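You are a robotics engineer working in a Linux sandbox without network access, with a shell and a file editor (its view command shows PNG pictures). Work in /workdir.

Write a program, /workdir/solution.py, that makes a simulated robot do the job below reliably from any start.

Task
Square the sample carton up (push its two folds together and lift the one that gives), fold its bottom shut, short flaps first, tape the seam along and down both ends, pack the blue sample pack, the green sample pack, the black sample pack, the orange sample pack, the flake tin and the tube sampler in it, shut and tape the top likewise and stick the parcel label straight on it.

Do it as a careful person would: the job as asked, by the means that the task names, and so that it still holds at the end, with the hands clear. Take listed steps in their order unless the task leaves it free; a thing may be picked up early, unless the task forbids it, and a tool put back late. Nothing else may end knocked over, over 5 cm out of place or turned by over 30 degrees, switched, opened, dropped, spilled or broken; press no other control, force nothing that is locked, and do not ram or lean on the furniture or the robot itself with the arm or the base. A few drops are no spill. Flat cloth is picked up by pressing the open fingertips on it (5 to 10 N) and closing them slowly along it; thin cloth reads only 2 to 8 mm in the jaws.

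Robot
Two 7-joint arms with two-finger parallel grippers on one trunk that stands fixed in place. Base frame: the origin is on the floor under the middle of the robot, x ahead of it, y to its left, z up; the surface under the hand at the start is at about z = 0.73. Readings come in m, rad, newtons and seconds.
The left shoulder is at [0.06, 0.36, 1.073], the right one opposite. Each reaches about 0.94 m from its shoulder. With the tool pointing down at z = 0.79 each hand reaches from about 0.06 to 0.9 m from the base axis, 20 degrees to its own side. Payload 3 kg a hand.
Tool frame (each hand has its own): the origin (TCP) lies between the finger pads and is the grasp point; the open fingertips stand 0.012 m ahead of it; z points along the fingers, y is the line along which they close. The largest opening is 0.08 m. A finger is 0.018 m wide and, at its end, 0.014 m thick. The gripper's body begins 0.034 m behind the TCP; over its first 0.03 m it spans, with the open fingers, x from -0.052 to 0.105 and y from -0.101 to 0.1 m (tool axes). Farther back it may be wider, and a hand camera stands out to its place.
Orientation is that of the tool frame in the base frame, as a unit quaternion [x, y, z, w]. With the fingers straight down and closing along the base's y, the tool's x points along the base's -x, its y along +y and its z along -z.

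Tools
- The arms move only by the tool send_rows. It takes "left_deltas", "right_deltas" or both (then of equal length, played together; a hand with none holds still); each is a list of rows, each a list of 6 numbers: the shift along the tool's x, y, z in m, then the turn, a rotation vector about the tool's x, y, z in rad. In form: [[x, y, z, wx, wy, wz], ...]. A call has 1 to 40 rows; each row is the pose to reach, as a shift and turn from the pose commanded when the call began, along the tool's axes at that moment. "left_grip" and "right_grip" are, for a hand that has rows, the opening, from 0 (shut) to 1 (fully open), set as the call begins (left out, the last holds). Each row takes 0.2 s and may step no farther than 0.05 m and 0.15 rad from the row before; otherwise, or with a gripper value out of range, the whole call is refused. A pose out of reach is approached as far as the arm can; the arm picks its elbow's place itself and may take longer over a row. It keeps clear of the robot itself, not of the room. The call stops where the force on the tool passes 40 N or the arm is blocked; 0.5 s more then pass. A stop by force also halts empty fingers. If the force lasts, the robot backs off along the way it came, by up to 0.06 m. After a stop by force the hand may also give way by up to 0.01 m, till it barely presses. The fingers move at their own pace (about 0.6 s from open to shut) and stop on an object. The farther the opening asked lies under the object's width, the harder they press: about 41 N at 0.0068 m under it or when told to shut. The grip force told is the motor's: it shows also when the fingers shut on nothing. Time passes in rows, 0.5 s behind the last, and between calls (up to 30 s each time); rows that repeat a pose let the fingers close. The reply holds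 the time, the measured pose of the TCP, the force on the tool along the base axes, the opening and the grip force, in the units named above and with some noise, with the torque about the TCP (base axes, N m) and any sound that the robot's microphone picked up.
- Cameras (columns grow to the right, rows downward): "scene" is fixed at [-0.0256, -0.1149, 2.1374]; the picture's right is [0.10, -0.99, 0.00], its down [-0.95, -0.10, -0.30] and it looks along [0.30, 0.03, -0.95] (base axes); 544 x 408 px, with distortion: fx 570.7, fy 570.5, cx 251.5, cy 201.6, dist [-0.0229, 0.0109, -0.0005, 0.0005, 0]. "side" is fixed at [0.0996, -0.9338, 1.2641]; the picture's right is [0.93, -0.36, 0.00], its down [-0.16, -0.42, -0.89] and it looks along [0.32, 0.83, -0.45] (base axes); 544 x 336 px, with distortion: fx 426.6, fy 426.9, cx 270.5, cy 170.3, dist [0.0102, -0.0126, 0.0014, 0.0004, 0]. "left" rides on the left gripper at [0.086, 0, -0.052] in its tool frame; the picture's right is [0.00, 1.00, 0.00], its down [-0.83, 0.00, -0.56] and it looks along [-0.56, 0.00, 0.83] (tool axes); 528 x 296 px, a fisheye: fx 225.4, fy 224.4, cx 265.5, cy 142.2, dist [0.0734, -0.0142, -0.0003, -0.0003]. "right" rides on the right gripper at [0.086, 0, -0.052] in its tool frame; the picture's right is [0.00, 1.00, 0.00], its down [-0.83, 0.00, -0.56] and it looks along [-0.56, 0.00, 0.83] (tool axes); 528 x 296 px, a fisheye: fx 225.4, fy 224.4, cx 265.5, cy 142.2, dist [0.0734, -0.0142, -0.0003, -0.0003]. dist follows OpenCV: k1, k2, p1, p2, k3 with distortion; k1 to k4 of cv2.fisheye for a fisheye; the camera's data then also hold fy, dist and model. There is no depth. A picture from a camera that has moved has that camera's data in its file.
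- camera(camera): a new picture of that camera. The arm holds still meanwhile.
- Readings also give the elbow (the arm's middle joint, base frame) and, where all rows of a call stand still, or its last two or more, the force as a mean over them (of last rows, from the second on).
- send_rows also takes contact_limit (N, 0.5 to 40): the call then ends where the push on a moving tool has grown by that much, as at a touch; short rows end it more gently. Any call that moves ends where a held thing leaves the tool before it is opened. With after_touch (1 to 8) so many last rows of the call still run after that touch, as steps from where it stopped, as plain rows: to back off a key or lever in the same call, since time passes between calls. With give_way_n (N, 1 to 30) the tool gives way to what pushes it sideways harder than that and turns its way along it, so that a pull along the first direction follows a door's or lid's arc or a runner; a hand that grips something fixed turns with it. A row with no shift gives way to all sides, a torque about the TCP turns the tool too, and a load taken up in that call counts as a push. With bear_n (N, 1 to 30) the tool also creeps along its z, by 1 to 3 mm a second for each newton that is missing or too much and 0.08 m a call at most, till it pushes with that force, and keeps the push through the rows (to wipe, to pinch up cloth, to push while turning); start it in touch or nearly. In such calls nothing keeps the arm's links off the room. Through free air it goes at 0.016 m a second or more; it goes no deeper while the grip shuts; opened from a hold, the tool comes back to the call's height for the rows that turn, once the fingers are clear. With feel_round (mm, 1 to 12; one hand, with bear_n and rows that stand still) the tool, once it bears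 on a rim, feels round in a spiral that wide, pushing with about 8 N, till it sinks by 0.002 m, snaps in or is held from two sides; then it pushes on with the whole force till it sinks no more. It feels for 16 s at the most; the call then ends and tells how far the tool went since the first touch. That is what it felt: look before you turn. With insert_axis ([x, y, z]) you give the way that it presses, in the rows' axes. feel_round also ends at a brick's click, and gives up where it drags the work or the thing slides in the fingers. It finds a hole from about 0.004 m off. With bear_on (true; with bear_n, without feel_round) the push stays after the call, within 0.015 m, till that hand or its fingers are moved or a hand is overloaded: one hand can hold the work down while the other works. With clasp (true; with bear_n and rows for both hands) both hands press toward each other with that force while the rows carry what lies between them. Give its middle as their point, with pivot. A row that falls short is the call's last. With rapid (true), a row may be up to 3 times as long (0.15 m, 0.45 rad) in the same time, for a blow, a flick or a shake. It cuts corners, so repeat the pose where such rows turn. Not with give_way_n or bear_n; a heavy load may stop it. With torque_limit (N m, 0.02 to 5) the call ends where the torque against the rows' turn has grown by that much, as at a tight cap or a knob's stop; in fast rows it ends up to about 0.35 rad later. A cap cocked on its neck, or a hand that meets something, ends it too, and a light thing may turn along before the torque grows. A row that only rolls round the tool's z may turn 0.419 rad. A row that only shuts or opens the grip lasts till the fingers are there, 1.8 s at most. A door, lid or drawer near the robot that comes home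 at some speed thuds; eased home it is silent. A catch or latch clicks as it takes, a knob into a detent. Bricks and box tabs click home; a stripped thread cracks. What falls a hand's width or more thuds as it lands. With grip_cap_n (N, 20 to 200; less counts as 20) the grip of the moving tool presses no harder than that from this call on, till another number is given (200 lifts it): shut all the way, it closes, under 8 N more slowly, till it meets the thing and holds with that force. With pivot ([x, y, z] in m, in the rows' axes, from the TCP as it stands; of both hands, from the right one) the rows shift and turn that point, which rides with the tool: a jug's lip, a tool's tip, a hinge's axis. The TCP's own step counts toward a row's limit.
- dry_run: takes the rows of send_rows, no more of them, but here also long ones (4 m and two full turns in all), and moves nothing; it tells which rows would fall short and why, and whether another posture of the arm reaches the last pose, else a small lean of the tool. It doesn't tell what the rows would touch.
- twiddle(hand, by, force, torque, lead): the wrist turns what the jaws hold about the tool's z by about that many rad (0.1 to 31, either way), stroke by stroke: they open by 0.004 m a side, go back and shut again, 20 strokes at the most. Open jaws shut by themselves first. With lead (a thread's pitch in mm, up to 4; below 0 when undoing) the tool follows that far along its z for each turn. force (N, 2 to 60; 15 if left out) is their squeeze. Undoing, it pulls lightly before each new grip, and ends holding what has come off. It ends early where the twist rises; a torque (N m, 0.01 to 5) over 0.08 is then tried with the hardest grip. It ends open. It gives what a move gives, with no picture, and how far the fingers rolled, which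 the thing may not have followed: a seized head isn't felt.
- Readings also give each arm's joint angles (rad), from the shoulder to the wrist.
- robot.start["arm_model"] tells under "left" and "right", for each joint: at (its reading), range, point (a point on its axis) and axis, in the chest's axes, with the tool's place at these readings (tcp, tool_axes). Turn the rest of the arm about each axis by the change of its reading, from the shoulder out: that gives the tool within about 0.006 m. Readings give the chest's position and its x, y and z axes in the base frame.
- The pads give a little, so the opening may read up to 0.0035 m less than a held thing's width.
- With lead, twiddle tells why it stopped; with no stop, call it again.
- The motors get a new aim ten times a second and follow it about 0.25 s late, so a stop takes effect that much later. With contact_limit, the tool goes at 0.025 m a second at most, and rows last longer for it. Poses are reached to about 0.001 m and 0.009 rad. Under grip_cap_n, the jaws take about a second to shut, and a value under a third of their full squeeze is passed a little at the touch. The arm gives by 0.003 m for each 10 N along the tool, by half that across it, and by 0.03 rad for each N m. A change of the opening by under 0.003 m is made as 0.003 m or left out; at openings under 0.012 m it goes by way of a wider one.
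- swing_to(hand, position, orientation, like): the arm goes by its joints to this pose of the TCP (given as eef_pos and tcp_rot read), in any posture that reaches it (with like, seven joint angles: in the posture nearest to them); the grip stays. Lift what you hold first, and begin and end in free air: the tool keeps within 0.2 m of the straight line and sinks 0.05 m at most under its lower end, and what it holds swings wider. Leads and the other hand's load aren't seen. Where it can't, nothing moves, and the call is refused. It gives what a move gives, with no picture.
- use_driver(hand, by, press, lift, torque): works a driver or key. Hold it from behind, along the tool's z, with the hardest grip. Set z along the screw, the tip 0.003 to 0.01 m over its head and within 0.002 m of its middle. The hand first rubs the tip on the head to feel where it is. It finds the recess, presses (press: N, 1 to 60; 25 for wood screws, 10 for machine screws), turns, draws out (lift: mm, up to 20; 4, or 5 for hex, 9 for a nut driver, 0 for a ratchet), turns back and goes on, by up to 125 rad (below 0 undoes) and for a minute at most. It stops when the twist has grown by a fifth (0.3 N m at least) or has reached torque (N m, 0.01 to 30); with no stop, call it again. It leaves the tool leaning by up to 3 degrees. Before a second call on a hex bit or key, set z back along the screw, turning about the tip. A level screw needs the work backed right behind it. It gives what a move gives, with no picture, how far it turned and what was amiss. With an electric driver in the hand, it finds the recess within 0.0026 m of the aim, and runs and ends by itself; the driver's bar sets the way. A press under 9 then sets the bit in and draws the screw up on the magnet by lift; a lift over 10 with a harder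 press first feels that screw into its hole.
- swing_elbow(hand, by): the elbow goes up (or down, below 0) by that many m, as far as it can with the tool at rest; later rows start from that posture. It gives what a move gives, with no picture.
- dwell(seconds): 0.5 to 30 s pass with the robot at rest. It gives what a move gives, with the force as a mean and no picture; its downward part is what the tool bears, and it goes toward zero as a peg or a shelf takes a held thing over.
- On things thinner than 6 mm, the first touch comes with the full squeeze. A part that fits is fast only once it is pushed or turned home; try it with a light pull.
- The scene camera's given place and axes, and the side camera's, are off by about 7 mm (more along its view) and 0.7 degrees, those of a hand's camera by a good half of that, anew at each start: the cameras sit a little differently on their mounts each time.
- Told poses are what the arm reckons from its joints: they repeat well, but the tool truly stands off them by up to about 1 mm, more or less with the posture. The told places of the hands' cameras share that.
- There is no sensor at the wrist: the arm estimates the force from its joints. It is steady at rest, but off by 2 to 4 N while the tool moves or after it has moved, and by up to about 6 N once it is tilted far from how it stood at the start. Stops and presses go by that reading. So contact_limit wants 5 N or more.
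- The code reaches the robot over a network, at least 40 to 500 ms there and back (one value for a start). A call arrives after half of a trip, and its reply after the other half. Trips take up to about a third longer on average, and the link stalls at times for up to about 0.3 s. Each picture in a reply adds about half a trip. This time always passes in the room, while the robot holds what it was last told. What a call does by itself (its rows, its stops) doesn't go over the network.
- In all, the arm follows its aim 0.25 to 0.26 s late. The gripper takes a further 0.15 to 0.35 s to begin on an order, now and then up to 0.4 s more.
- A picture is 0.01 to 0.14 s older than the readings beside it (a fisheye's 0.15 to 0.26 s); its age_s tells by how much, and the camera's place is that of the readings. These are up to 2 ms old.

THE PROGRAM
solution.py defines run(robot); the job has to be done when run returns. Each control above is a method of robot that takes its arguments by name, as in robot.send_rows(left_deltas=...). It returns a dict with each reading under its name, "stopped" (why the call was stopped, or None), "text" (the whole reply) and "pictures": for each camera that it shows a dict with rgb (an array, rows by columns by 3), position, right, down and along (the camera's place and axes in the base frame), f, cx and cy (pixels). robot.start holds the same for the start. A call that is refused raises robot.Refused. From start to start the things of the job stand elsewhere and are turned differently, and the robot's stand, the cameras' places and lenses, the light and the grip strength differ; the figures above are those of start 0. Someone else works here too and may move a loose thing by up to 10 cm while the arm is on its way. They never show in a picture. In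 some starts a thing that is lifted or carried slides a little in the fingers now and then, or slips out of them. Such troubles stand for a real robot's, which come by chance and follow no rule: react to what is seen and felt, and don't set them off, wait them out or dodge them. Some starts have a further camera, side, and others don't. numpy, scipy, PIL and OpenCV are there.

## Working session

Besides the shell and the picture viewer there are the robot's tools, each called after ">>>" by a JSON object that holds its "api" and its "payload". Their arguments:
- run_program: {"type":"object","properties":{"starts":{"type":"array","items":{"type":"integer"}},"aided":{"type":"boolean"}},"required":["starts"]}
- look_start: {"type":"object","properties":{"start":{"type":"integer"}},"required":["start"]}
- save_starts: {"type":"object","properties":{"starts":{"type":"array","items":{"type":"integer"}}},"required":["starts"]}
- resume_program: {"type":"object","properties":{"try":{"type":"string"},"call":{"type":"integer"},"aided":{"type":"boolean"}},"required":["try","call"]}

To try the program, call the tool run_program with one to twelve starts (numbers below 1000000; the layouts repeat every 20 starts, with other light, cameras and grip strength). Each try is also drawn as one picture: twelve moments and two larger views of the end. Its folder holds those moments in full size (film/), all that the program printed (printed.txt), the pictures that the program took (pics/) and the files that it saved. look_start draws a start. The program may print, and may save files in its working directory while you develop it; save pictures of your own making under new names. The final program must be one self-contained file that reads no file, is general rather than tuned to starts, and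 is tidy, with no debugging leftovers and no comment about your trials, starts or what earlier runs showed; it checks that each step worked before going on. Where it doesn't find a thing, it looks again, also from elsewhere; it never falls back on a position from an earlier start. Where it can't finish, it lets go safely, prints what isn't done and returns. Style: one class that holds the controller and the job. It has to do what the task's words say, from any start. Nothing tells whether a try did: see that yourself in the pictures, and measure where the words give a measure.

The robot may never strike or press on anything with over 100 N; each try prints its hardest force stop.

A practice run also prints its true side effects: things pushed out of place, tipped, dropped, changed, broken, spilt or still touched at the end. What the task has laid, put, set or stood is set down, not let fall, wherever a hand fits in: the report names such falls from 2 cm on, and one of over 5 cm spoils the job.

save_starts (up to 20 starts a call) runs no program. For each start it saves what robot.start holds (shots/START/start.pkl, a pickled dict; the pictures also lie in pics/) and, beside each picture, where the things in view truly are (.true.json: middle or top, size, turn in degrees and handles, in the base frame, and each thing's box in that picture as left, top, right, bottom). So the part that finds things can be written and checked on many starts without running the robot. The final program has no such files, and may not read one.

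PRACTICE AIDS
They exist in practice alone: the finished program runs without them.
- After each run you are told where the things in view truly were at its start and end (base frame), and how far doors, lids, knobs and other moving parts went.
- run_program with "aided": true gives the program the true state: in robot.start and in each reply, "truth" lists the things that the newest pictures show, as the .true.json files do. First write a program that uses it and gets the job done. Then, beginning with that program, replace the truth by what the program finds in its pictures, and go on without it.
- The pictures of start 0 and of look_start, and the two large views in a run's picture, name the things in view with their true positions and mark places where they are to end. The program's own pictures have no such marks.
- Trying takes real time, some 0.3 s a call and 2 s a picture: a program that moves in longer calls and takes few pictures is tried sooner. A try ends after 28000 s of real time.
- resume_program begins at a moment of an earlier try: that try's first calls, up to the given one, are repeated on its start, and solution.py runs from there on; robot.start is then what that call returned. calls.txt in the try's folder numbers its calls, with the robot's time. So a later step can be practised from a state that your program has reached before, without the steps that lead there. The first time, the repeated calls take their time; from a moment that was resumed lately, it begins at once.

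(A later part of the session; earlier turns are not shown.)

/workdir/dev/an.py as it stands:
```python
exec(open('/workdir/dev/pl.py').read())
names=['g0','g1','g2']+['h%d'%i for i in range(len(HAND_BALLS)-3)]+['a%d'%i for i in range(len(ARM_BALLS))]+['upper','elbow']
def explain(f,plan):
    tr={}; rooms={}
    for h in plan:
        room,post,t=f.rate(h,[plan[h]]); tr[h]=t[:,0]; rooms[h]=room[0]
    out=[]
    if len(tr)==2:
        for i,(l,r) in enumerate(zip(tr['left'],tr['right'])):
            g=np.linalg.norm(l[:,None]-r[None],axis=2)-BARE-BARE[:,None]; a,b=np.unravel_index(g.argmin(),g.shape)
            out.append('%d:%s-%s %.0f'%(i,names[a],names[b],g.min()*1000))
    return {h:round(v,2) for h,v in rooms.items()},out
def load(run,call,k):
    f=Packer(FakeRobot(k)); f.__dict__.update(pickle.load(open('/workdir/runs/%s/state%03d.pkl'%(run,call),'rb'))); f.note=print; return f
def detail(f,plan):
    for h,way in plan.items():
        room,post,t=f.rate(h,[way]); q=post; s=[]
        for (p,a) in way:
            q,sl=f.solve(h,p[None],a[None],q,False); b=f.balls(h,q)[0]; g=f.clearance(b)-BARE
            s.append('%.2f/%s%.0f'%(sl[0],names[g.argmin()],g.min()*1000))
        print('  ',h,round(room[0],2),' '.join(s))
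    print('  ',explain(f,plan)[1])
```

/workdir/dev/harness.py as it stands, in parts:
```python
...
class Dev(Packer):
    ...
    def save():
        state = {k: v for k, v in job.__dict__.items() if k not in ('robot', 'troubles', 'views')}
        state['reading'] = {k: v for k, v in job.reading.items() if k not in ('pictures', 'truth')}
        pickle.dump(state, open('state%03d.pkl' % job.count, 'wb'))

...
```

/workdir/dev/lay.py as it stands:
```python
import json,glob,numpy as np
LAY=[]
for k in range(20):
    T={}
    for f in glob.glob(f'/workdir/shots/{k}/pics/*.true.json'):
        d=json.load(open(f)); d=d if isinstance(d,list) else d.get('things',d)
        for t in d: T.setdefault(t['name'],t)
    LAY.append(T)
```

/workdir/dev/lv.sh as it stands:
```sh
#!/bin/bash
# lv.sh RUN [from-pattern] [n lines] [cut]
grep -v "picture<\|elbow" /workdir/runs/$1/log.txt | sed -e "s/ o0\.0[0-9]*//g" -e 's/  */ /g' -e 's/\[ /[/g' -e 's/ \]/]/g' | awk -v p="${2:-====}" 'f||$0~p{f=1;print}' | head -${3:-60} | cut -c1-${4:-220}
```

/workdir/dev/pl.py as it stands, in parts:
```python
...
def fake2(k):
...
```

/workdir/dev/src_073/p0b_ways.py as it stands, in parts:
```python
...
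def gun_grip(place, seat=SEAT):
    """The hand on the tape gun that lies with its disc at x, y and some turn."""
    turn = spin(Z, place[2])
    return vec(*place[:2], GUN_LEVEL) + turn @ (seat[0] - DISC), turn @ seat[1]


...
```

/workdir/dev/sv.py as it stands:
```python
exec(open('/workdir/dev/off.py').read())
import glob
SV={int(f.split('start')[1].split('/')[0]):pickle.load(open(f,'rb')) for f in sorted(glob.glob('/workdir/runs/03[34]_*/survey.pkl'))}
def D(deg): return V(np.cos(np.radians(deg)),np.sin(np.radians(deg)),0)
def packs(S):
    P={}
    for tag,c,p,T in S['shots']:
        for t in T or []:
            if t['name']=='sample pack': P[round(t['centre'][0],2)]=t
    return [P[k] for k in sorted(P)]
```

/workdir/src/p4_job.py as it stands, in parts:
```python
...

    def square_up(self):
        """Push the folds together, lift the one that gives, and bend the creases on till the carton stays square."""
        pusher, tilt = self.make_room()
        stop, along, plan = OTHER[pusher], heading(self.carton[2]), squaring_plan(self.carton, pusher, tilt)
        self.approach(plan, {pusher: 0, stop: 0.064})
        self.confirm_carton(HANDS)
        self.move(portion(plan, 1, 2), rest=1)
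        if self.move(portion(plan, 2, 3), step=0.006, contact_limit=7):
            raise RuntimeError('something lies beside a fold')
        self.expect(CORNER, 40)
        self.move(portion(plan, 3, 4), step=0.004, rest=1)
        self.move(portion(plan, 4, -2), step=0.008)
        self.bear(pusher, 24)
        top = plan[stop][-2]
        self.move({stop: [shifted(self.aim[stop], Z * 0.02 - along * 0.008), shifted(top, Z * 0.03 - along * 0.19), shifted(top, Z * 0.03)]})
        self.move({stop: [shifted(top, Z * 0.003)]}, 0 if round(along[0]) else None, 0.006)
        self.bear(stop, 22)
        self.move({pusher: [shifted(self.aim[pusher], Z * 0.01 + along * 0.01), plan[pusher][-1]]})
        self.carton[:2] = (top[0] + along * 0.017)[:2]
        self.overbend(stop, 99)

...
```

```bash
cd /workdir; for k in 17 19; do echo "#### $k"; dev/lv.sh 077_start$k "==== 1 " 200 250 | grep -v "back_off\|glide\|^carton\|rank\|drag" | sed -e 's/move<//; s/square_up//; s/ in=.*//; s/ rw=[0-9]*//' | awk '/^#/{printf "\n%s",$0;next}{printf "%s",$0}' | tail -28 | cut -c1-170; done
```

```text
#### 17
==== 1 squaring the carton up T bT=0 fB=0 T c=[0.611,0.046,0.732],-71.0,0 T c=[0.612,0.046,0.732],-71.0,0 T c=[0.597,0.05,0.732],-71.0,0 T T rT=0
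#23 32s  l p[0.5541 0.1718 0.7693] F[1.1 -1.5 0.] r p[0.6891 -0.2225 0.7723] F[0.7 -1.7 -1.1]  T rB=0
#24 34s  l p[0.5546 0.1718 0.7447] F[1.4 -0.6 1.1] r p[0.6891 -0.2225 0.7475] F[0.1 -1.8 1.4] 
#25 35s  l p[0.5549 0.1707 0.7439] F[-0.2 4. -0.9] r p[0.6868 -0.215 0.7477] F[2.9 -8.3 -0.6]  T c=[0.596,0.053,0.732],-71.0,0
#26 36s  l p[0.5548 0.1713 0.744] F[-3.8 13.7 2.1] r p[0.6862 -0.2139 0.748] F[7.2 -18.9 -0.5]  T c=[0.595,0.054,0.732],-71.0,0
#27 37s  l p[0.5549 0.1715 0.7439] F[-4.2 10.5 3.7] r p[0.6853 -0.2118 0.7703] F[5.8 -13. 0.2]  T lw=10
#28 39s  l p[0.5546 0.1723 0.7438] F[-1.9 7.3 1.7] r p[0.6841 -0.2068 0.7897] F[3.9 -11.6 0.1]  T lw=17
#29 40s  l p[0.5538 0.1719 0.7439] F[-1.4 5.8 0.4] r p[0.681 -0.2004 0.8093] F[3.4 -7.9 -0.2]  T lw=25
#30 41s  l p[0.5539 0.1717 0.7438] F[-0.4 2.7 1.3] r p[0.678 -0.1922 0.8282] F[2.9 -6.8 0.5]  T lw=32
#31 42s  l p[0.5543 0.172 0.7439] F[-0.7 1.9 1.1] r p[0.673 -0.181 0.8455] F[1.7 -4.6 0.6]  T lw=41 c=[0.595,0.053,0.732],-71.0,0
#32 43s  l p[0.5539 0.1705 0.7438] F[-0.6 0.3 -0.6] r p[0.6684 -0.1672 0.8598] F[0.7 -5.5 0.2]  T lw=49 c=[0.595,0.052,0.732],-71.0,0
#33 45s  l p[0.5551 0.1716 0.7453] F[-3.3 7.3 3.4] r p[0.6648 -0.1578 0.8755] F[3.5 -8. -0.7]  T lw=53 c=[0.597,0.05,0.735],-71.0,2
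#34 46s  l p[0.5553 0.1731 0.7474] F[-5.3 15.1 9.9] r p[0.6611 -0.1481 0.8886] F[5.1 -12.9 -0.1]  T lw=58 c=[0.598,0.047,0.737],-72.0,3
#35 47s  l p[0.5568 0.1735 0.7507] F[-6. 13.5 16.8] r p[0.6565 -0.1346 0.8979] F[4.2 -14. -0.3]  T lw=68 c=[0.602,0.039,0.736],-72.0,2
#36 48s  l p[0.5559 0.1692 0.7449] F[-1.2 2.7 3.8] r p[0.6507 -0.1152 0.902] F[1. -2.9 0.4]  T lw=88 c=[0.611,0.01,0.732],-71.0,0
#37 49s  l p[0.5555 0.1705 0.7446] F[-1.4 4.8 -0.7] r p[0.6486 -0.11 0.8832] F[2.4 -5.4 3.6]  T lw=92 c=[0.611,0.008,0.732],-71.0,0
#38 50s  l p[0.555 0.171 0.7437] F[-1.8 5.1 -1.6] r p[0.6484 -0.1068 0.8693] F[3.1 -8.2 1.4]  T lw=96 c=[0.613,0.002,0.732],-71.0,0
#39 53s bear< r p[0.6488 -0.1063 0.8585] F[-3.2 -11.2 24.4]  T lw=97 c=[0.614,0.002,0.732],-71.0,0
#40 57s  l p[0.6067 0.018 0.9403] F[1.7 -0.6 -0.1] r p[0.6481 -0.1007 0.8484] F[-5.1 -1.3 23.3]  T lw=100 c=[0.613,0.004,0.732],-71.0,0
#41 59s  l p[0.6066 0.0169 0.9248] F[1.2 -1.3 1.8] r p[0.6481 -0.1007 0.8484] F[-4.7 -0.6 23.1] 
#42 60s  l p[0.6068 0.0173 0.9133] F[0.1 -1.2 1.6] r p[0.6482 -0.1006 0.8484] F[-4.7 -0.8 23.1] 
#43 63s bear< l p[0.6063 0.0175 0.9087] F[-4.2 -1. 21.1] r p[0.6482 -0.1005 0.8483] F[-3.4 -0.7 23.9] 
#44 65s  l p[0.6069 0.0165 0.9088] F[-2.2 -1.9 22.] r p[0.6639 -0.1573 0.967] F[-0.7 -0.5 0.2]  T lw=99
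#45 66s overbend< l p[0.6025 0.0294 0.9059] F[-5.2 0.1 22.6]  T lw=104
#46 67s overbend< l p[0.5963 0.0489 0.8993] F[-5.6 2.4 22.2]  T lw=112 c=[0.614,0.004,0.732],-71.0,0
#47 68s overbend< l p[0.5952 0.0535 0.8972] F[0.8 -3. 3.8] stopped in row 3 (left hand): the force on the tool passed its limit at 40 N (the readings are from after the s
#### 19
#15 17s  l p[0.5166 0.2398 0.7439] F[-1. 8.4 -0.6] r p[0.5413 -0.1662 0.7466] F[0.4 -8. 1.3]  T c=[0.525,0.115,0.732],-87.0,0
#16 18s  l p[0.5169 0.2409 0.7438] F[-1.4 18.4 -0.3] r p[0.5416 -0.1646 0.7462] F[1.5 -20.2 1.8]  T c=[0.524,0.117,0.732],-87.0,0
#17 19s  l p[0.5168 0.2415 0.7437] F[-1.6 17.8 0.3] r p[0.5412 -0.1631 0.7677] F[0.2 -15.9 0.8]  T c=[0.524,0.117,0.739],-87.0,3
#18 20s  l p[0.5167 0.242 0.7437] F[0.3 10.9 -1.3] r p[0.5411 -0.1573 0.7878] F[-0.9 -11.2 1.5]  T lw=17 c=[0.524,0.117,0.733],-87.0,0
#19 22s  l p[0.5167 0.242 0.7434] F[-0.1 9.7 0.4] r p[0.5401 -0.1501 0.8086] F[0.6 -6.8 2.7]  T lw=25 c=[0.524,0.117,0.732],-87.0,0
#20 23s  l p[0.5165 0.2413 0.7434] F[-1.1 8.2 0.6] r p[0.5391 -0.142 0.8272] F[-0.8 -6.2 2.4]  T lw=32 c=[0.524,0.116,0.732],-87.0,0
#21 24s  l p[0.5167 0.2412 0.7432] F[0. 7.7 0.4] r p[0.5378 -0.1303 0.8445] F[-0.7 -4.2 2.6]  T lw=41
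#22 25s  l p[0.5164 0.2397 0.743] F[0.3 5.3 -0.7] r p[0.5369 -0.115 0.8594] F[-0.2 -3.8 1.8]  T lw=50 c=[0.524,0.114,0.732],-87.0,0
#23 26s  l p[0.5174 0.2411 0.7453] F[-1.1 10.6 3.9] r p[0.5357 -0.1037 0.8744] F[-0.3 -7.4 0.1]  T lw=55 c=[0.525,0.111,0.734],-87.0,1
#24 28s  l p[0.5183 0.2413 0.7483] F[-2.3 16.2 9.2] r p[0.5356 -0.0928 0.8878] F[-0.9 -9.8 1.]  T lw=61 c=[0.526,0.105,0.735],-87.0,2
#25 29s  l p[0.5199 0.2414 0.7513] F[-0.2 17.6 15.1] r p[0.535 -0.0786 0.8966] F[-0.7 -10.8 -0.8]  T lw=71 c=[0.527,0.096,0.734],-87.0,1
#26 30s  l p[0.5172 0.2379 0.7449] F[-1.7 4.5 2.7] r p[0.5335 -0.0602 0.9008] F[-0.9 -1.9 1.1]  T lw=88 c=[0.527,0.07,0.732],-87.0,0
#27 31s  l p[0.5168 0.239 0.7436] F[-0.5 5.2 -0.8] r p[0.533 -0.0537 0.8819] F[-1.3 -3.4 0.6]  T lw=89 c=[0.527,0.065,0.742],-87.0,5
#28 32s  l p[0.5165 0.2401 0.7433] F[-1.2 9.3 -1.6] r p[0.533 -0.0512 0.869] F[-1.4 -6.9 1.3]  T lw=96 c=[0.527,0.062,0.732],-87.0,0
#29 35s bear< l p[0.5167 0.2411 0.7436] F[-1.4 11.8 -2.7] r p[0.5344 -0.0496 0.8562] F[-2.6 -8.9 23.2]  T lw=99 c=[0.527,0.061,0.733],-87.0,1
#30 39s  l p[0.5257 0.0802 0.9407] F[-0.3 -0.5 -0.3] r p[0.5347 -0.046 0.8475] F[-5.2 -2.2 23.3]  T bT=0 lw=100 c=[0.527,0.062,0.732],-87.0,0
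#31 41s  l p[0.5252 0.0799 0.9247] F[-0.4 0.1 -1.3] r p[0.5347 -0.0458 0.8475] F[-4.8 -1.5 23.] 
#32 42s  l p[0.5249 0.0798 0.9134] F[-1.9 1. 0.4] r p[0.5348 -0.0458 0.8475] F[-5.4 -1.9 23.6] 
#33 44s bear< l p[0.5256 0.0802 0.9085] F[-7.3 5. 23.2] r p[0.5347 -0.045 0.8474] F[-3.9 -1.4 24.1]  T lw=101
#34 46s  l p[0.5258 0.08 0.9086] F[-6.4 2.9 22.3] r p[0.5329 -0.1053 0.9693] F[-1.6 1.2 0.1]  T
#35 47s overbend< l p[0.5254 0.0943 0.9052] F[-5.4 4.7 20.7]  T lw=106
#36 48s overbend< l p[0.5247 0.1132 0.8945] F[0. 3.8 9.7]  T lw=117 c=[0.529,0.053,0.732],-87.0,0
#37 49s overbend< l p[0.523 0.1306 0.8823] F[0.2 2.3 2.2]  T lw=125 c=[0.528,0.05,0.732],-87.0,0
#38 51s overbend< l p[0.5214 0.1469 0.8714] F[0.9 0.1 0.8]  T lw=132
#39 52s overbend< l p[0.5214 0.1624 0.8645] F[-2.6 0.3 14.5]  T lw=135 c=[0.528,0.051,0.738],-87.0,3
#40 52s overbend< l p[0.5212 0.1677 0.864] F[-5. 0.4 25.3]  T c=[0.528,0.051,0.743],-87.0,6
#41 63s overbend< l p[0.5227 0.168 0.8641] F[-0.9 0.7 23.9]  T c=[0.53,0.051,0.744],-87.0,6
#42 67s overbend< l p[0.5259 0.0831 0.9579] F[-1.4 0.4 -0.4]  T lw=93 c=[0.53,0.049,0.732],-86.0,0==== end 1 squaring the carton up True call 45 cpu 1.79
```

View /workdir/runs/077_start17/film.png

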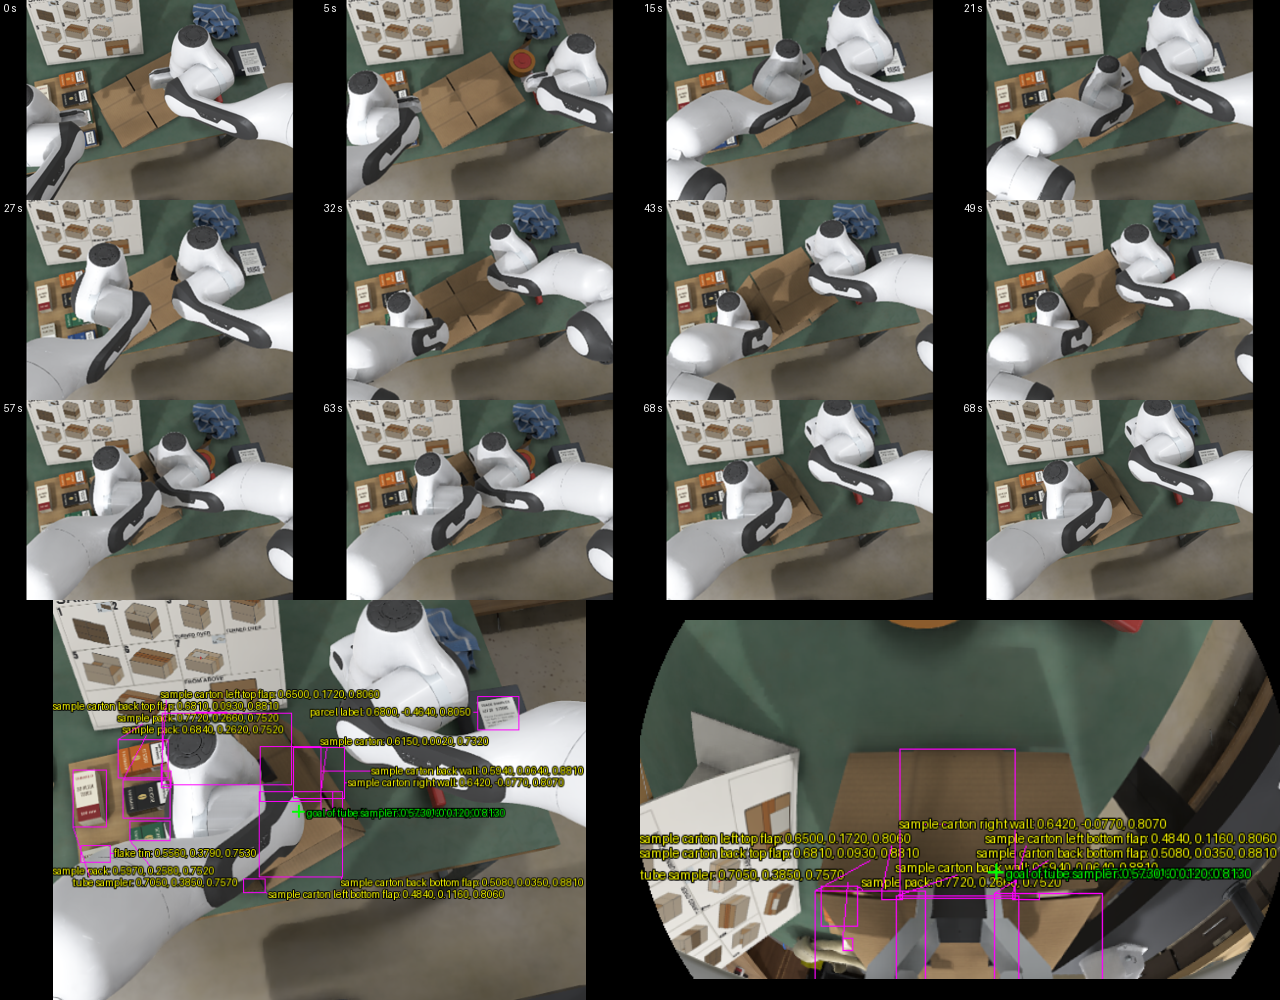

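```bash
cd /workdir; grep -A2 "^#47" runs/077_start17/log.txt | cut -c1-500; tail -5 runs/077_start17/calls.txt | cut -c1-400; dev/lv.sh 077_start4 "==== 1 " 200 250 | grep -v "back_off\|^carton" | tail -22
```

```text
#47 68s overbend<square_up  l p[0.5952 0.0535 0.8972] F[ 0.8 -3.   3.8] o0.0641 stopped in row 3 (left hand): the force on the tool passed its limit at 40 N (the readings are from after the stop); the commanded pose is now the measured one
      T lw=114 rw=114 c=[0.615,0.002,0.732],-71.0,0 in=[0.573,-0.012,0.813]
TROUBLE squaring the carton up stopped in row 3 (left hand): the force on the tool passed its limit at 40 N (the readings are from after the stop); the commanded pose is now the measured one
43 62.7 s send_rows
44 64.9 s send_rows
45 66.1 s send_rows
46 67.3 s send_rows
47 68.3 s send_rows
#30 78s drag<make_room<square_up l p[0.434 -0.0787 0.7552] F[0.1 0. -0.8] 
#31 80s bear<drag<make_room l p[0.434 -0.0788 0.7548] F[-1.1 2.3 7.] 
#32 82s drag<make_room<square_up l p[0.4261 -0.0675 0.7548] F[3.2 -2.1 8.] 
 T in=[0.481,0.001,0.813]
#33 83s drag<make_room<square_up l p[0.4243 -0.0659 0.8002] F[0. -1.1 -0.6] 
 T in=[0.48,0.001,0.813]
rank (120,) [0.8763 1. 1. -1.2969]
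#34 86s glide<begin<look l p[0.3596 0.044 0.9948] F[-0.8 -0.5 -1.3] r p[0.3621 -0.1755 0.9983] F[1. -1. 0.4] 
rank (array([0.5002, -0.0375, -155.6003, 2.001]), 'right', 12) [-0.022 -0.022 -0.7697 -0.7697]
#37 89s glide<rise<park l p[0.3598 0.0437 1.0803] F[-0.2 -0.8 -0.3] 
#38 92s glide<park<approach l p[0.4189 0.5007 1.1023] F[-0.3 -0.5 -0.1] 
#40 94s glide<rise<swing r p[0.3614 -0.1762 1.0804] F[-0.7 0. 0.6] 
#41 96s swing<approach<square_up r p[0.2393 -0.2583 1.0802] F[0.6 -0.3 0.5] 
#42 100s swing<approach<square_up l p[0.6933 0.0155 1.1544] F[1.2 -0.7 0.1] 
#43 103s approach<square_up l p[0.617 0.0161 0.8653] F[0.1 -0.3 0.1] r p[0.2383 -0.1595 0.8663] F[-0.2 -0.1 -0.4] 
 T c=[0.499,-0.039,0.732],-156.0,0
 T rw=2
#46 106s square_up l p[0.6173 0.0157 0.7704] F[-0.9 -0.3 -0.1] r p[0.2383 -0.1598 0.7709] F[0.2 -0.5 1.] 
#47 108s square_up l p[0.618 0.0158 0.7513] F[0.2 -0.3 0.5] r p[0.2384 -0.1602 0.7495] F[1. -0.3 0.1] stopped in row 5 (left hand): the force on the tool changed by as much as was asked; the commanded pose now lies on the row's line, as far along as 
TROUBLE squaring the carton up something lies beside a fold
FAILED SystemExit('too many troubles')
==== end 1 squaring the carton up False call 47 cpu 39.309
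```

```bash
cd /workdir; cat dev/pl.py; ls shots; cat dev/lay2.py | head -30; python3 dev/lay2.py 2>/dev/null | head -30
```

```text
import pickle,numpy as np,time,os
_g={}; exec(open('/workdir/dev/lay2.py').read(),_g); LAY,thing,SV=_g['LAY'],_g['thing'],_g['SV']
parts=[f for f in sorted(os.listdir('/workdir/src')) if f.endswith('.py')]
exec(compile(''.join(open('/workdir/src/'+f).read() for f in parts),'src','exec'))
np.set_printoptions(precision=3,suppress=True,linewidth=220)
class FakeRobot:
    Refused=KeyError
    def __init__(s,k): s.start=pickle.load(open(f'/workdir/shots/{k}/start.pkl','rb'))
def fake(k):
    f=Packer(FakeRobot(k)); r=vec(*LAY[k]['sample carton']['centre'][:2],0.73)
    if k==4: r=vec(0.437,0,0.73)
    b=thing(k,'board') or dict(centre=r+vec(-0.01,0.255,0),yaw=-90); bc=vec(*b['centre'][:2],0.73)
    l=thing(k,'leaflet') or dict(centre=vec(bc[0]+0.305,r[1],0),yaw=-90); d=heading(l['yaw']+90); up=unit(d*0.135+Z*0.265)
    f.things['leaflet']=block(vec(*l['centre'][:2],0.8625)-d*0.029,(heading(l['yaw']),np.cross(up,heading(l['yaw'])),up),(0.42,0.004,0.297))[None]
    f.things['goods']=level_block(*bc[:2],b['yaw'],0.73,(0.22,0.33,0.038))[None]
    g=thing(k,'gun') or dict(handles=[r+vec(-0.085,-0.36,0)],yaw=0); h=vec(*g['handles'][0][:2],0.756); ex=heading(g['yaw']); ey=np.cross(Z,ex)
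    f.things['gun']=np.array([level_block(*(h+ex*0.13+ey*0.026)[:2],g['yaw']+a,0.73,(0.102,0.06,0.055)) for a in(0,60,120)]+[level_block(*(h+ex*0.09)[:2],g['yaw'],0.73,(0.3,0.04,0.045))])
    t=thing(k,'label'); f.things['feeder']=level_block(t['centre'][0]+0.02,t['centre'][1],0,0.73,(0.14,0.12,0.075))[None]
    return f,bc,h
def fm(r): return ' '.join('   .' if v<-1.5 else '%4.1f'%v for v in r)

def fake2(k):
    f=Packer(FakeRobot(k)); c=LAY[k]['sample carton']; g=thing(k,'gun'); b=thing(k,'board'); l=thing(k,'leaflet'); t=thing(k,'label')
    f.carton=f.lying=vec(*c['centre'][:2],c['yaw'],2)
    if k==4: f.lying[:2]=(0.581,-0.03) if 0 else c['centre'][:2]
    h=vec(*g['handles'][0][:2],0)+spin(Z,g['yaw'])@DISC
    lf=vec(*l['centre'][:2],0)-heading(l['yaw']+90)*0.0965 if l else vec(b['centre'][0]+0.23,f.lying[1]-0.05,0)
    f.places=dict(board=vec(*b['centre'][:2],b['yaw']+90),gun=vec(*h[:2],g['yaw']),label=vec(t['centre'][0]-0.008,t['centre'][1],t['yaw']+90),leaflet=vec(*lf[:2],l['yaw']+90 if l else 0))
    f.mark_things(); f.note=print
    return f
0
1
10
11
12
13
14
15
16
17
18
19
2
3
4
5
6
7
8
9
exec(open('/workdir/dev/sv.py').read()); exec(open('/workdir/dev/lay.py').read())
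import re
for k in range(20):
    for s,S in SV.items():
        if s%20==k:
            for n,t in S['truth'].items(): LAY[k].setdefault(n,t)
def thing(k,n):
    t=[v for m,v in LAY[k].items() if n in m]
    return t[0] if t else None
```

```bash
cd /workdir; echo "### 1"; dev/lv.sh 076_start1 "==== end 1" 16 200; echo "### 16";  dev/lv.sh 076_start16 "==== end 1" 26 260; echo "### 2";  dev/lv.sh 076_start2 "==== 4" 14 330
```

```text
### 1
==== end 1 squaring the carton up True call 36 cpu 4.222
==== 2 standing it up
places 330 (array([0.3585, -0.0902, 0.73]), 55) [1. 1. 1. 0.7 1. 0.3 0.8 1. 0.4 0.7 0.2 1.]
rank ('right', 0, 1, 180) [0.8574 0.8574 1. 1.]
#37 86s glide<park<approach l p[0.4197 0.5005 1.1] F[0.9 -0.4 0.] 
 T rT=0
#38 90s glide<approach<begin r p[0.2851 -0.0395 0.9946] F[0. 1.5 2.9] 
carton [0.4554 -0.0533 -92.6922 92.6071] 0.83
TROUBLE standing it up the carton has been moved
#41 94s back_off<back_off l p[0.4197 0.4998 1.1806] F[1.2 -1.3 -2.8] 
#42 96s back_off<back_off r p[0.2646 -0.0382 1.0545] F[-0.8 2.2 3.1] 
#43 97s glide<park<back_off l p[0.4204 0.5003 1.1] F[-1.6 -0.3 -1.1] 
#45 99s glide<rise<park r p[0.265 -0.038 1.0804] F[-1. 3. 1.3] 
#47 105s glide<park<back_off r p[0.4204 -0.4993 1.1028] F[-0.4 0.6 0.6] 
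rank (120,) [1. 1. 1. -1.2969]
#49 111s glide<begin<look l p[0.3918 0.0605 1.0752] F[-0.6 -2.5 0.4] r p[0.3921 -0.1603 1.0763] F[-1.2 1.5 0.5] 
### 16
==== end 1 squaring the carton up True call 37 cpu 4.451
==== 2 standing it up
places 330 (array([0.5045, -0.0185, 0.73]), 30) [1. 1. 1. 1. 0.9 0.8 1. 1. 0.5 1. 1. 1.]
rank ('right', 0, 1, 180) [0.8543 0.8543 1. 1.]
#38 98s glide<begin<stand_up r p[0.3821 -0.0334 0.9949] F[0.6 0. 1.5] 
carton [0.5354 -0.0164 -82.097 91.6142] 0.844
#40 99s stand_up r p[0.3823 -0.0336 0.8949] F[0. 0.5 1.6] 
#41 102s stand_up r p[0.4165 -0.0284 0.8944] F[0. 0.2 1.6] 
#42 104s squeeze<stand_up r p[0.4165 -0.0284 0.8947] F[-0.3 0. 3.3] 
#43 107s stand_up r p[0.5202 -0.0149 1.053] F[0.7 0. -0.8] right hand out of reach, approached as far as the arm can: row 13 (row 13: the arm would meet the other arm; short by 0.009 m and 0.07 rad)
 T lw=88 rw=88 c=[0.466,-0.005,0.86],-92.0,51 in=[0.502,-0.007,0.946]
TROUBLE standing it up a pose was out of reach
#44 109s back_off<back_off l p[0.4698 0.101 1.1457] F[1.6 1. -0.2] 
 T c=[0.466,-0.006,0.86],-92.0,51
#45 111s back_off<back_off r p[0.5089 -0.0146 1.1217] F[0.3 1.9 0.5] right hand out of reach, approached as far as the arm can: row 7 (row 7: the arm would meet the other arm; short by 0.007 m and 0.0 rad)
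 T bB=-1 c=[0.561,-0.011,0.861],-91.0,90 in=[0.643,-0.013,0.906]
#46 114s glide<park<back_off l p[0.4188 0.4997 1.0995] F[1.9 1.9 -0.1] 
#47 118s glide<park<back_off r p[0.4201 -0.5003 1.101] F[1.4 0.1 -0.4] 
rank (120,) [1. 1. 1. -1.2969]
#48 121s glide<begin<look l p[0.4412 0.0914 1.122] F[1.7 1.1 0.9] r p[0.4407 -0.1293 1.1227] F[1.3 1. 0.6] 
 T fT=1
carton [0.4955 -0.0061 37.4457 92.1689 -0.7836 -12.1271 7.8719 0. 0.1815] 0.066 [0.6432 -0.0131 88.36 88.4522 2.7717 0.7147 1.6678 1.508 0.1815] 0.795
carton [0.5145 -0.0209 -85.7531 95.3129] 0.109 [0.5901 -0.0107 -92.9388 89.244] 0.225
==== end 2 standing it up True call 50 cpu 16.381
==== 3 spreading the long bottom flaps
rank (90,) [-2. -3.3358]
### 2
==== 4 folding the short bottom flaps
rank (180,) [-0.4429 -2.]
#64 146s glide<park<approach r p[0.4203 -0.5001 1.0979] F[0. 0.7 0.7] 
#65 149s swing<approach<work_astride l p[0.2642 -0.0809 1.0794] F[0.3 -0.5 -0.6] 
 REFUSED swing_to it found no way there; nothing moved
#66 156s swing<approach<work_astride r p[0.5029 0.0568 1.1548] F[1.2 -0.6 0.6] 
#67 158s approach<work_astride<fold_short_flaps l p[0.2644 -0.1018 1.0722] F[0.7 -0.2 0.2] r p[0.478 0.0562 1.1172] F[0.8 1.3 0.3] left hand out of reach, approached as far as the arm can: row 1 (row 1: the arm would meet the other arm; short by 0.013 m and 0.0 rad)
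TROUBLE folding the short bottom flaps a pose was out of reach
#68 159s back_off<back_off l p[0.2645 -0.1019 1.0841] F[0.5 -0.4 -0.2] left hand out of reach, approached as far as the arm can: row 2 (row 2: the arm would meet the other arm; short by 0.011 m and 0.0 rad)
#69 161s back_off<back_off r p[0.4787 0.0576 1.1977] F[0.3 -0.2 -0.2] 
#70 165s glide<park<back_off l p[0.4172 0.5006 1.0991] F[0.6 -1.1 0.1] 
#72 171s swing<park<back_off r p[0.4203 -0.5999 1.1001] F[1. 1.3 0.7] 
#73 172s park<back_off<back_off r p[0.4197 -0.4996 1.0994] F[-0.2 -0.5 0.2] 
rank (120,) [1. 1. 1. -1.2969]
```

```bash
cd /workdir; echo "### 5"; dev/lv.sh 076_start5 "==== 6" 75 230 | grep -v "^ T [a-zA-Z]*=[-0-9]* *$" | cut -c1-210; echo "### 8";  dev/lv.sh 076_start8 "==== 6" 8 300; echo "### 11";  dev/lv.sh 076_start11 "==== 6" 9 230; echo "### 4";  dev/lv.sh 076_start4 "==== 7" 32 300 | tail -14
```

```text
### 5
==== 6 taping the bottom
#150 352s glide<park<tape_seam l p[0.4175 0.5002 1.0989] F[-2. -1.4 -0.4] 
#152 356s glide<approach<take_gun r p[0.347 -0.4275 0.8865] F[-1.4 0.4 0.5] 
gun [0.4288 -0.3983 1.4384] 0.789 0.972
#155 362s take_gun<tape_seam r p[0.3424 -0.4269 0.7566] F[0.1 0.7 1.3] 
#156 364s squeeze<take_gun<tape_seam r p[0.3425 -0.4268 0.7567] F[0.2 0.7 1.4] 
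#157 366s take_gun<tape_seam r p[0.3426 -0.4269 0.8074] F[0.2 0.1 -5.7] 
#158 369s take_gun<tape_seam r p[0.3429 -0.4263 1.1071] F[0.3 -0.1 -4.6] 
rank (120,) [1. 1. 1. 1.]
#159 373s glide<begin<look l p[0.2892 -0.0566 1.1143] F[-1.2 -0.1 -1.1] 
 T gun=[0.397,-0.408,1.109],1.0,0,inhand[0.03920.0003-0.0017]
carton [0.3511 -0.1668 54.7578 88.8025 45.7688 87.3156 49.5342 92.2578 0.1815] 0.867
#161 377s glide<park<tape_seam l p[0.4189 0.5014 1.1004] F[-2.4 -0.8 -1.3] 
#163 383s glide<approach<tape_seam r p[0.4477 -0.0304 1.2028] F[-4. -4.6 -4.8] 
rank (180, 25, -1) [1. 0.6972 0.5764 0.5323]
rank (180, 0, -1) [0.5209 0.5209 -0.0602 -0.5147]
#164 387s glide<begin<lean_on l p[0.3436 -0.0018 1.1752] F[-2.1 0.4 -2.3] stopped in row 15 (left hand): the force on the tool passed its limit at 40 N (the readings are from after the stop); the commanded pose
TROUBLE taping the bottom stopped in row 15 (left hand): the force on the tool passed its limit at 40 N (the readings are from after the stop); the commanded pose is now the measured one
#165 389s back_off<back_off l p[0.3437 -0.0019 1.2555] F[-1.4 -1.8 -0.5] 
#166 391s back_off<back_off r p[0.4633 -0.0431 1.2621] F[-3.8 -3.6 -5.2] 
#167 395s glide<park<back_off l p[0.4223 0.4992 1.0994] F[0. -1.2 -0.7] 
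#168 398s glide<approach<put_gun_back r p[0.3445 -0.4268 1.1066] F[0.2 1.2 -3.7] 
#169 403s put_gun_back<back_off<back_off r p[0.3457 -0.4264 0.7875] F[1.3 0.3 -3.2] 
#170 408s put_gun_back<back_off<back_off r p[0.3456 -0.4266 0.7568] F[-0.5 0.2 -1.2] stopped in row 21 (right hand): the force on the tool changed by as much as was asked; the commanded pose now lies on the row
#171 411s squeeze<release<put_gun_back r p[0.3457 -0.4267 0.7569] F[-0.6 0.1 1.2] 
#172 412s put_gun_back<back_off<back_off r p[0.347 -0.427 0.8866] F[1. 0.4 0.1] 
rank (120,) [0.8325 1. 1. -1.2969]
#174 419s glide<begin<look l p[0.3524 -0.0407 1.1153] F[1.2 -0.1 -1.2] r p[0.3557 -0.2954 1.1154] F[1.6 1.8 0.5] 
carton [0.3516 -0.1657 54.4251 89.9543 45.9549 87.3156 49.5977 92.2578 0.1815] 0.723
NOT WORKED taping the bottom
#178 425s glide<park<tape_seam l p[0.4209 0.5004 1.1001] F[0.1 -1.2 -1.2] 
#179 428s glide<approach<take_gun r p[0.3425 -0.4256 0.887] F[-1. 1. 0.3] 
gun [0.4336 -0.3987 1.4226] 0.784 0.973
#181 433s take_gun<tape_seam r p[0.348 -0.4276 0.7571] F[0.9 0.3 1.3] 
#182 435s squeeze<take_gun<tape_seam r p[0.348 -0.4275 0.7572] F[0.6 0.1 1.5] 
#183 437s take_gun<tape_seam r p[0.3482 -0.4274 0.8079] F[-0.2 0.8 -5.] 
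#184 441s take_gun<tape_seam r p[0.3465 -0.4258 1.1067] F[1.6 1.1 -4.5] 
rank (120,) [1. 1. 1. 1.]
#185 445s glide<begin<look l p[0.2854 -0.0544 1.1141] F[-2.1 0.8 -1.1] 
 T gun=[0.399,-0.408,1.108],1.0,0,inhand[0.0407-0.-0.0025]
carton [0.3507 -0.1674 54.6013 88.1928 45.7086 87.3156 49.2888 92.2578 0.1815] 0.877
#187 450s glide<park<tape_seam l p[0.419 0.4992 1.0995] F[0. -0.5 -0.8] 
#189 456s glide<approach<tape_seam r p[0.4432 -0.0292 1.2019] F[-2.8 -4.2 -3.1] 
rank (180, 25, -1) [1. 0.7147 0.5764 0.5324]
rank (180, 0, -1) [0.7774 0.7774 0.1728 -0.4292]
#191 461s glide<begin<lean_on l p[0.3479 -0.0147 1.1719] F[1.2 3.6 1.8] stopped in row 15 (right hand): the force on the tool passed its limit at 60 N (the readings are from after the stop); the commanded pose 
TROUBLE taping the bottom stopped in row 15 (right hand): the force on the tool passed its limit at 60 N (the readings are from after the stop); the commanded pose is now the measured one
FAILED SystemExit('too many troubles')
==== end 6 taping the bottom False call 191 cpu 2.876
### 8
==== 6 taping the bottom
#78 225s glide<park<tape_seam l p[0.4213 0.4992 1.1006] F[-1.2 -1.9 0.5] 
#79 228s glide<approach<take_gun r p[0.3132 -0.3365 0.9027] F[1.1 1.9 0.3] right hand out of reach, approached as far as the arm can: row 10 (row 10: joint 2, 4 at its end (1 is at the shoulder); short by 0.02 m and 0.07 rad)
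 T fT=1
TROUBLE taping the bottom a pose was out of reach
#80 230s back_off<back_off l p[0.4209 0.4987 1.1799] F[-1.4 -1. -0.8] 
#81 232s back_off<back_off r p[0.3135 -0.3362 0.9826] F[2.4 -0.1 -0.3] 
#82 234s glide<park<back_off l p[0.4195 0.4998 1.1001] F[-1.3 -1.6 1.5] 
### 11
==== 6 taping the bottom
#90 256s glide<park<tape_seam l p[0.4187 0.5003 1.1003] F[-1. -0.7 -1.3] 
#92 260s glide<approach<take_gun r p[0.4381 -0.2713 0.8861] F[1.5 1.4 1.] 
 T bT=1
gun [0.5218 -0.2269 8.3938] 0.774 0.947
#94 263s take_gun<tape_seam r p[0.4408 -0.266 0.7707] F[4. -1.1 1.7] stopped in row 10 (right hand): the force on the tool passed its limit at 40 N (the readings are from after the stop); the commanded pose is now the measured one
TROUBLE taping the bottom stopped in row 10 (right hand): the force on the tool passed its limit at 40 N (the readings are from after the stop); the commanded pose is now the measured one
#95 266s back_off<back_off l p[0.4186 0.5004 1.1808] F[-0.2 1.2 -1.9] 
#96 268s back_off<back_off r p[0.4411 -0.2652 0.8507] F[1.3 1.8 -0.6] 
### 4
#225 537s work_astride<turn_over l p[0.4759 0.022 0.9274] F[-2.7 1.6 9.3] r p[0.3486 -0.1023 0.9282] F[-1.9 -3.3 12.5] 
 T in=[0.413,-0.043,0.906]
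#226 542s work_astride<turn_over l p[0.4451 -0.1132 0.9275] F[0.2 6. 11.4] r p[0.2698 -0.0848 0.9276] F[3.7 -6.9 13.5] 
 T c=[0.369,-0.02,0.861],172.0,90 in=[0.357,-0.101,0.906]
#227 544s work_astride<turn_over l p[0.4439 -0.1141 1.0025] F[-0.3 -0.2 -0.4] r p[0.2695 -0.0845 1.0036] F[-0.4 -0.5 0.5] 
 T c=[0.368,-0.021,0.861],172.0,90 in=[0.356,-0.101,0.906]
rank (120,) [1. 1. 1. -1.2969]
#229 550s glide<begin<look l p[0.2937 0.0107 1.1115] F[-0.8 -1.3 0.] r p[0.2936 -0.2103 1.1118] F[-0.6 0. 0.7] 
carton [0.3555 -0.1001 -8.6032 90.2592 85.5582 90. 84.4854 90. 0.1815] 0.711
carton [0.4187 -0.0576 45.1543 89.9169 48.1535 90. 84.6966 90. 0.1815] 0.052 [0.3541 -0.1253 6.4809 82.6654 79.0738 90. 88.2314 90. 0.1815] 0.375
#232 556s glide<approach<turn_over l p[0.3473 0.0168 1.0396] F[0.8 0. -1.1] r p[0.3201 -0.2157 1.0499] F[0.1 0.8 -1.1] right hand out of reach, approached as far as the arm can: row 8 (row 8: joint 2, 4 at its end (1 is at the shoulder); short by 0.01 m and 0.122 rad)
TROUBLE turning the carton over a pose was out of reach
FAILED SystemExit('too many troubles')
==== end 7 turning the carton over False call 232 cpu 2.904
```

```bash
cd /workdir; cat > dev/layouts.py <<'EOF'
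exec(open('/workdir/dev/an.py').read())
import glob
L={}
for k in range(20):
    g=sorted(glob.glob('/workdir/runs/07[4-9]_start%d/state009.pkl'%k))
    if g:
        s=pickle.load(open(g[-1],'rb')); c,p=s['carton'],s['places']
    else:
        f=fake2(k); c,p=f.carton,f.places
    goods=[(n,t['centre'],t['yaw']) for n,t in LAY[k].items() if 'pack' in n or 'tin' in n or 'tube' in n]
    L[k]=dict(carton=c,places=p)
    grip=gun_grip(p['gun'])[0]
    print(k,'S' if g else ' ','c',c[:3].round(2),'board',p['board'].round(2),'grip',grip[:2].round(3),round(p['gun'][2]),'label',p['label'].round(2),'d',(p['label'][:2]-grip[:2]).round(2),'leaf',p['leaflet'].round(2))
pickle.dump(L,open('/workdir/dev/L.pkl','wb'))
f=fake2(0); a=f.arms['right']; print(a['range'].T); print(a['point']); print(a['tcp'])
print(LAY[9].keys())
EOF
python3 dev/layouts.py | sed -e 's/  */ /g'
```

```text
0 c [ 0.38 0. -91. ] board [ 0.38 0.24 -1. ] grip [ 0.313 -0.381] 3 label [ 0.42 -0.52 0. ] d [ 0.1 -0.13] leaf [ 0.62 -0.05 8. ]
1 S c [ 0.45 0.01 -92.98] board [ 0.43 0.26 -0.1 ] grip [ 0.403 -0.362] 6 label [ 0.39 -0.51 -7.61] d [-0.01 -0.15] leaf [ 0.63 0.07 -1.71]
2 S c [ 0.38 0. -90.1 ] board [0.39 0.26 2.29] grip [ 0.34 -0.362] 6 label [ 0.45 -0.51 -2.89] d [ 0.11 -0.15] leaf [ 0.62 0.11 -9.32]
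3 c [ 0.49 0.03 -91. ] board [ 0.48 0.31 -3. ] grip [ 0.446 -0.324] 2 label [ 0.5 -0.47 3. ] d [ 0.05 -0.14] leaf [ 0.71 -0.02 0. ]
4 S c [ 0.52 -0.12 -182.06] board [0.44 0.25 2.91] grip [ 0.368 -0.339] 2 label [ 0.44 -0.51 -3.32] d [ 0.07 -0.17] leaf [ 0.68 0.06 -3.08]
5 S c [ 0.4 -0.05 -84.22] board [0.38 0.21 1.47] grip [ 0.347 -0.429] 3 label [ 0.43 -0.56 1.83] d [ 0.08 -0.13] leaf [ 0.6 -0.03 3.24]
6 c [ 0.46 -0.04 -86. ] board [0.48 0.21 0. ] grip [ 0.458 -0.414] -8 label [ 0.52 -0.57 1. ] d [ 0.06 -0.16] leaf [ 0.71 -0.09 0. ]
7 S c [ 0.49 0.11 -92.02] board [0.44 0.35 0.03] grip [ 0.39 -0.264] 0 label [ 0.51 -0.41 -2.93] d [ 0.12 -0.14] leaf [ 0.65 0. -2.16]
8 S c [ 0.39 -0. -78.1 ] board [ 0.38 0.27 -1.02] grip [ 0.31 -0.349] -9 label [ 0.43 -0.51 -2.07] d [ 0.12 -0.16] leaf [ 0.63 -0.02 12.12]
9 S c [ 0.63 0.04 -90.43] board [0.65 0.3 1.38] grip [ 0.624 -0.303] -6 label [ 0.66 -0.46 -4. ] d [ 0.03 -0.16] leaf [ 0.87 0.1 -9.14]
10 S c [ 0.5 0.09 -89.28] board [0.49 0.35 3.33] grip [ 0.414 -0.269] -3 label [ 0.55 -0.42 -0.35] d [ 0.13 -0.15] leaf [0.73 0.13 7.33]
11 S c [ 0.44 0.1 -82.87] board [0.43 0.35 3.98] grip [ 0.438 -0.272] 10 label [ 0.45 -0.41 -6.32] d [ 0.01 -0.13] leaf [0.67 0.16 0.62]
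12 c [ 0.51 0.05 -103. ] board [ 0.48 0.31 -1. ] grip [ 0.405 -0.303] -6 label [ 0.5 -0.46 -4. ] d [ 0.1 -0.15] leaf [0.71 0. 0. ]
13 c [ 0.48 0.12 -85. ] board [ 0.5 0.37 -2. ] grip [ 0.432 -0.283] 1 label [ 0.49 -0.42 0. ] d [ 0.06 -0.14] leaf [ 0.71 0.05 -2. ]
14 S c [ 0.43 0.05 -90.04] board [0.43 0.3 2.01] grip [ 0.441 -0.316] 6 label [ 0.45 -0.45 1.02] d [ 0.01 -0.13] leaf [ 0.68 0.04 -5.28]
15 c [ 0.49 0.11 -89. ] board [ 0.5 0.36 -2. ] grip [ 0.454 -0.252] -4 label [ 0.49 -0.41 -1. ] d [ 0.04 -0.16] leaf [0.72 0.06 0. ]
16 S c [ 0.54 0.04 -83.34] board [ 0.53 0.31 176.86] grip [ 0.546 -0.315] 5 label [ 0.55 -0.46 -4.51] d [ 0. -0.14] leaf [ 0.76 0.09 11.27]
17 S c [ 0.61 0.05 -71.12] board [0.64 0.31 2.15] grip [ 0.648 -0.304] 1 label [ 0.68 -0.46 -1.45] d [ 0.03 -0.16] leaf [ 0.85 0.16 -3.79]
18 c [ 0.58 0.1 -90. ] board [0.59 0.36 5. ] grip [ 0.551 -0.272] 3 label [ 0.6 -0.41 5. ] d [ 0.05 -0.14] leaf [0.82 0.05 0. ]
19 S c [ 0.52 0.11 -86.9 ] board [0.5 0.37 1.65] grip [ 0.411 -0.272] -1 label [ 0.51 -0.41 0.27] d [ 0.1 -0.14] leaf [0.72 0.08 3.05]
[[-2.862 -1.728 -2.862 0.105 -2.862 -0.576 -3.648]
 [ 2.862 1.728 2.862 3.037 2.862 3.124 2.077]]
[[ 0.06 -0.36 1.073]
 [ 0.06 -0.36 1.073]
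 [ 0.051 -0.366 1.389]
 [ 0.119 -0.319 1.392]
 [ 0.407 -0.123 1.211]
 [ 0.407 -0.123 1.211]
 [ 0.48 -0.073 1.104]]
[ 0.48 -0.073 1.004]
dict_keys(['sample carton', 'sample pack', 'sample carton inside', 'flake tin', 'tube sampler', 'parcel label', 'sample carton back bottom flap', 'sample carton back wall', 'sample carton right bottom flap', 'red tape gun', 'sample carton back top flap', 'sample carton front bottom flap', 'sample carton left bottom flap', 'label feeder', 'sample board', 'sample carton left wall', 'sample carton right wall', 'sample carton left top flap', 'muslin', 'filter flannel'])
```

```bash
cd /workdir; python3 - <<'EOF'
exec(open('/workdir/dev/an.py').read())
for k in range(20):
    for n in ('label feeder',):
        if n in LAY[k]: print(k,{a:b for a,b in LAY[k][n].items() if a!='box'}, LAY[k]['parcel label']['centre'])
print({n for k in range(20) for n in LAY[k] if 'carton' not in n})
from PIL import Image
ims=[]
for run,n in (('076_start11',93),('076_start14',94)):
    import glob
    fs=sorted(glob.glob('/workdir/runs/%s/shot*.pkl'%run)); f=[x for x in fs if int(x[-7:-4])>=n][0]; ims.append(pickle.load(open(f,'rb'))['pic']['rgb'])
ims.append(pickle.load(open('/workdir/runs/076_start11/shot006.pkl','rb'))['pic']['rgb'])
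s=pickle.load(open('/workdir/shots/11/start.pkl','rb'))['pictures']; print(s.keys())
ims.append(cv2.resize(s['side']['rgb'][60:330,150:544],(528,296)) if 'side' in s else ims[0])
Image.fromarray(np.vstack([np.hstack(ims[:2]),np.hstack(ims[2:])])).save('/workdir/v/a.png')
EOF
dev/lv.sh 076_start14 "==== 6" 6 230
```

```text
0 {'name': 'label feeder', 'centre': [0.449, -0.515, 0.767], 'size': [0.12, 0.118, 0.075], 'yaw': -90.0, 'tilt': 0, 'foot_top_z': [0.73, 0.805]} [0.423, -0.515, 0.805]
4 {'name': 'label feeder', 'centre': [0.465, -0.509, 0.767], 'size': [0.12, 0.118, 0.075], 'yaw': -93.0, 'tilt': 0, 'foot_top_z': [0.73, 0.805]} [0.439, -0.508, 0.805]
5 {'name': 'label feeder', 'centre': [0.456, -0.559, 0.767], 'size': [0.12, 0.118, 0.075], 'yaw': -88.0, 'tilt': 0, 'foot_top_z': [0.73, 0.805]} [0.43, -0.56, 0.805]
8 {'name': 'label feeder', 'centre': [0.457, -0.508, 0.767], 'size': [0.12, 0.118, 0.075], 'yaw': -92.0, 'tilt': 0, 'foot_top_z': [0.73, 0.805]} [0.431, -0.507, 0.805]
9 {'name': 'label feeder', 'centre': [0.682, -0.463, 0.767], 'size': [0.12, 0.118, 0.075], 'yaw': -94.0, 'tilt': 0, 'foot_top_z': [0.73, 0.805]} [0.656, -0.461, 0.805]
12 {'name': 'label feeder', 'centre': [0.535, -0.459, 0.767], 'size': [0.12, 0.118, 0.075], 'yaw': -94.0, 'tilt': 0, 'foot_top_z': [0.73, 0.805]} [0.509, -0.457, 0.805]
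13 {'name': 'label feeder', 'centre': [0.526, -0.42, 0.767], 'size': [0.12, 0.118, 0.075], 'yaw': -90.0, 'tilt': 0, 'foot_top_z': [0.73, 0.805]} [0.5, -0.42, 0.805]
17 {'name': 'label feeder', 'centre': [0.706, -0.464, 0.767], 'size': [0.12, 0.118, 0.075], 'yaw': -91.0, 'tilt': 0, 'foot_top_z': [0.73, 0.805]} [0.68, -0.464, 0.805]
{'label feeder', 'sample board', 'red tape gun', 'tube sampler', 'sample pack', 'muslin', 'filter flannel', 'flake tin', 'parcel label'}
dict_keys(['scene', 'right', 'left', 'side'])
==== 6 taping the bottom
#92 234s glide<park<tape_seam l p[0.42 0.5006 1.0999] F[1.1 0.6 0.2] 
#93 236s glide<approach<take_gun r p[0.4405 -0.3149 0.8862] F[-0.3 -1.4 0.8] 
gun [0.5245 -0.2786 3.025] 0.801 0.979
#95 239s take_gun<tape_seam r p[0.441 -0.309 0.7705] F[1.6 -2.6 -0.1] stopped in row 10 (right hand): the force on the tool passed its limit at 40 N (the readings are from after the stop); the commanded pose is now the measured on
TROUBLE taping the bottom stopped in row 10 (right hand): the force on the tool passed its limit at 40 N (the readings are from after the stop); the commanded pose is now the measured one
```

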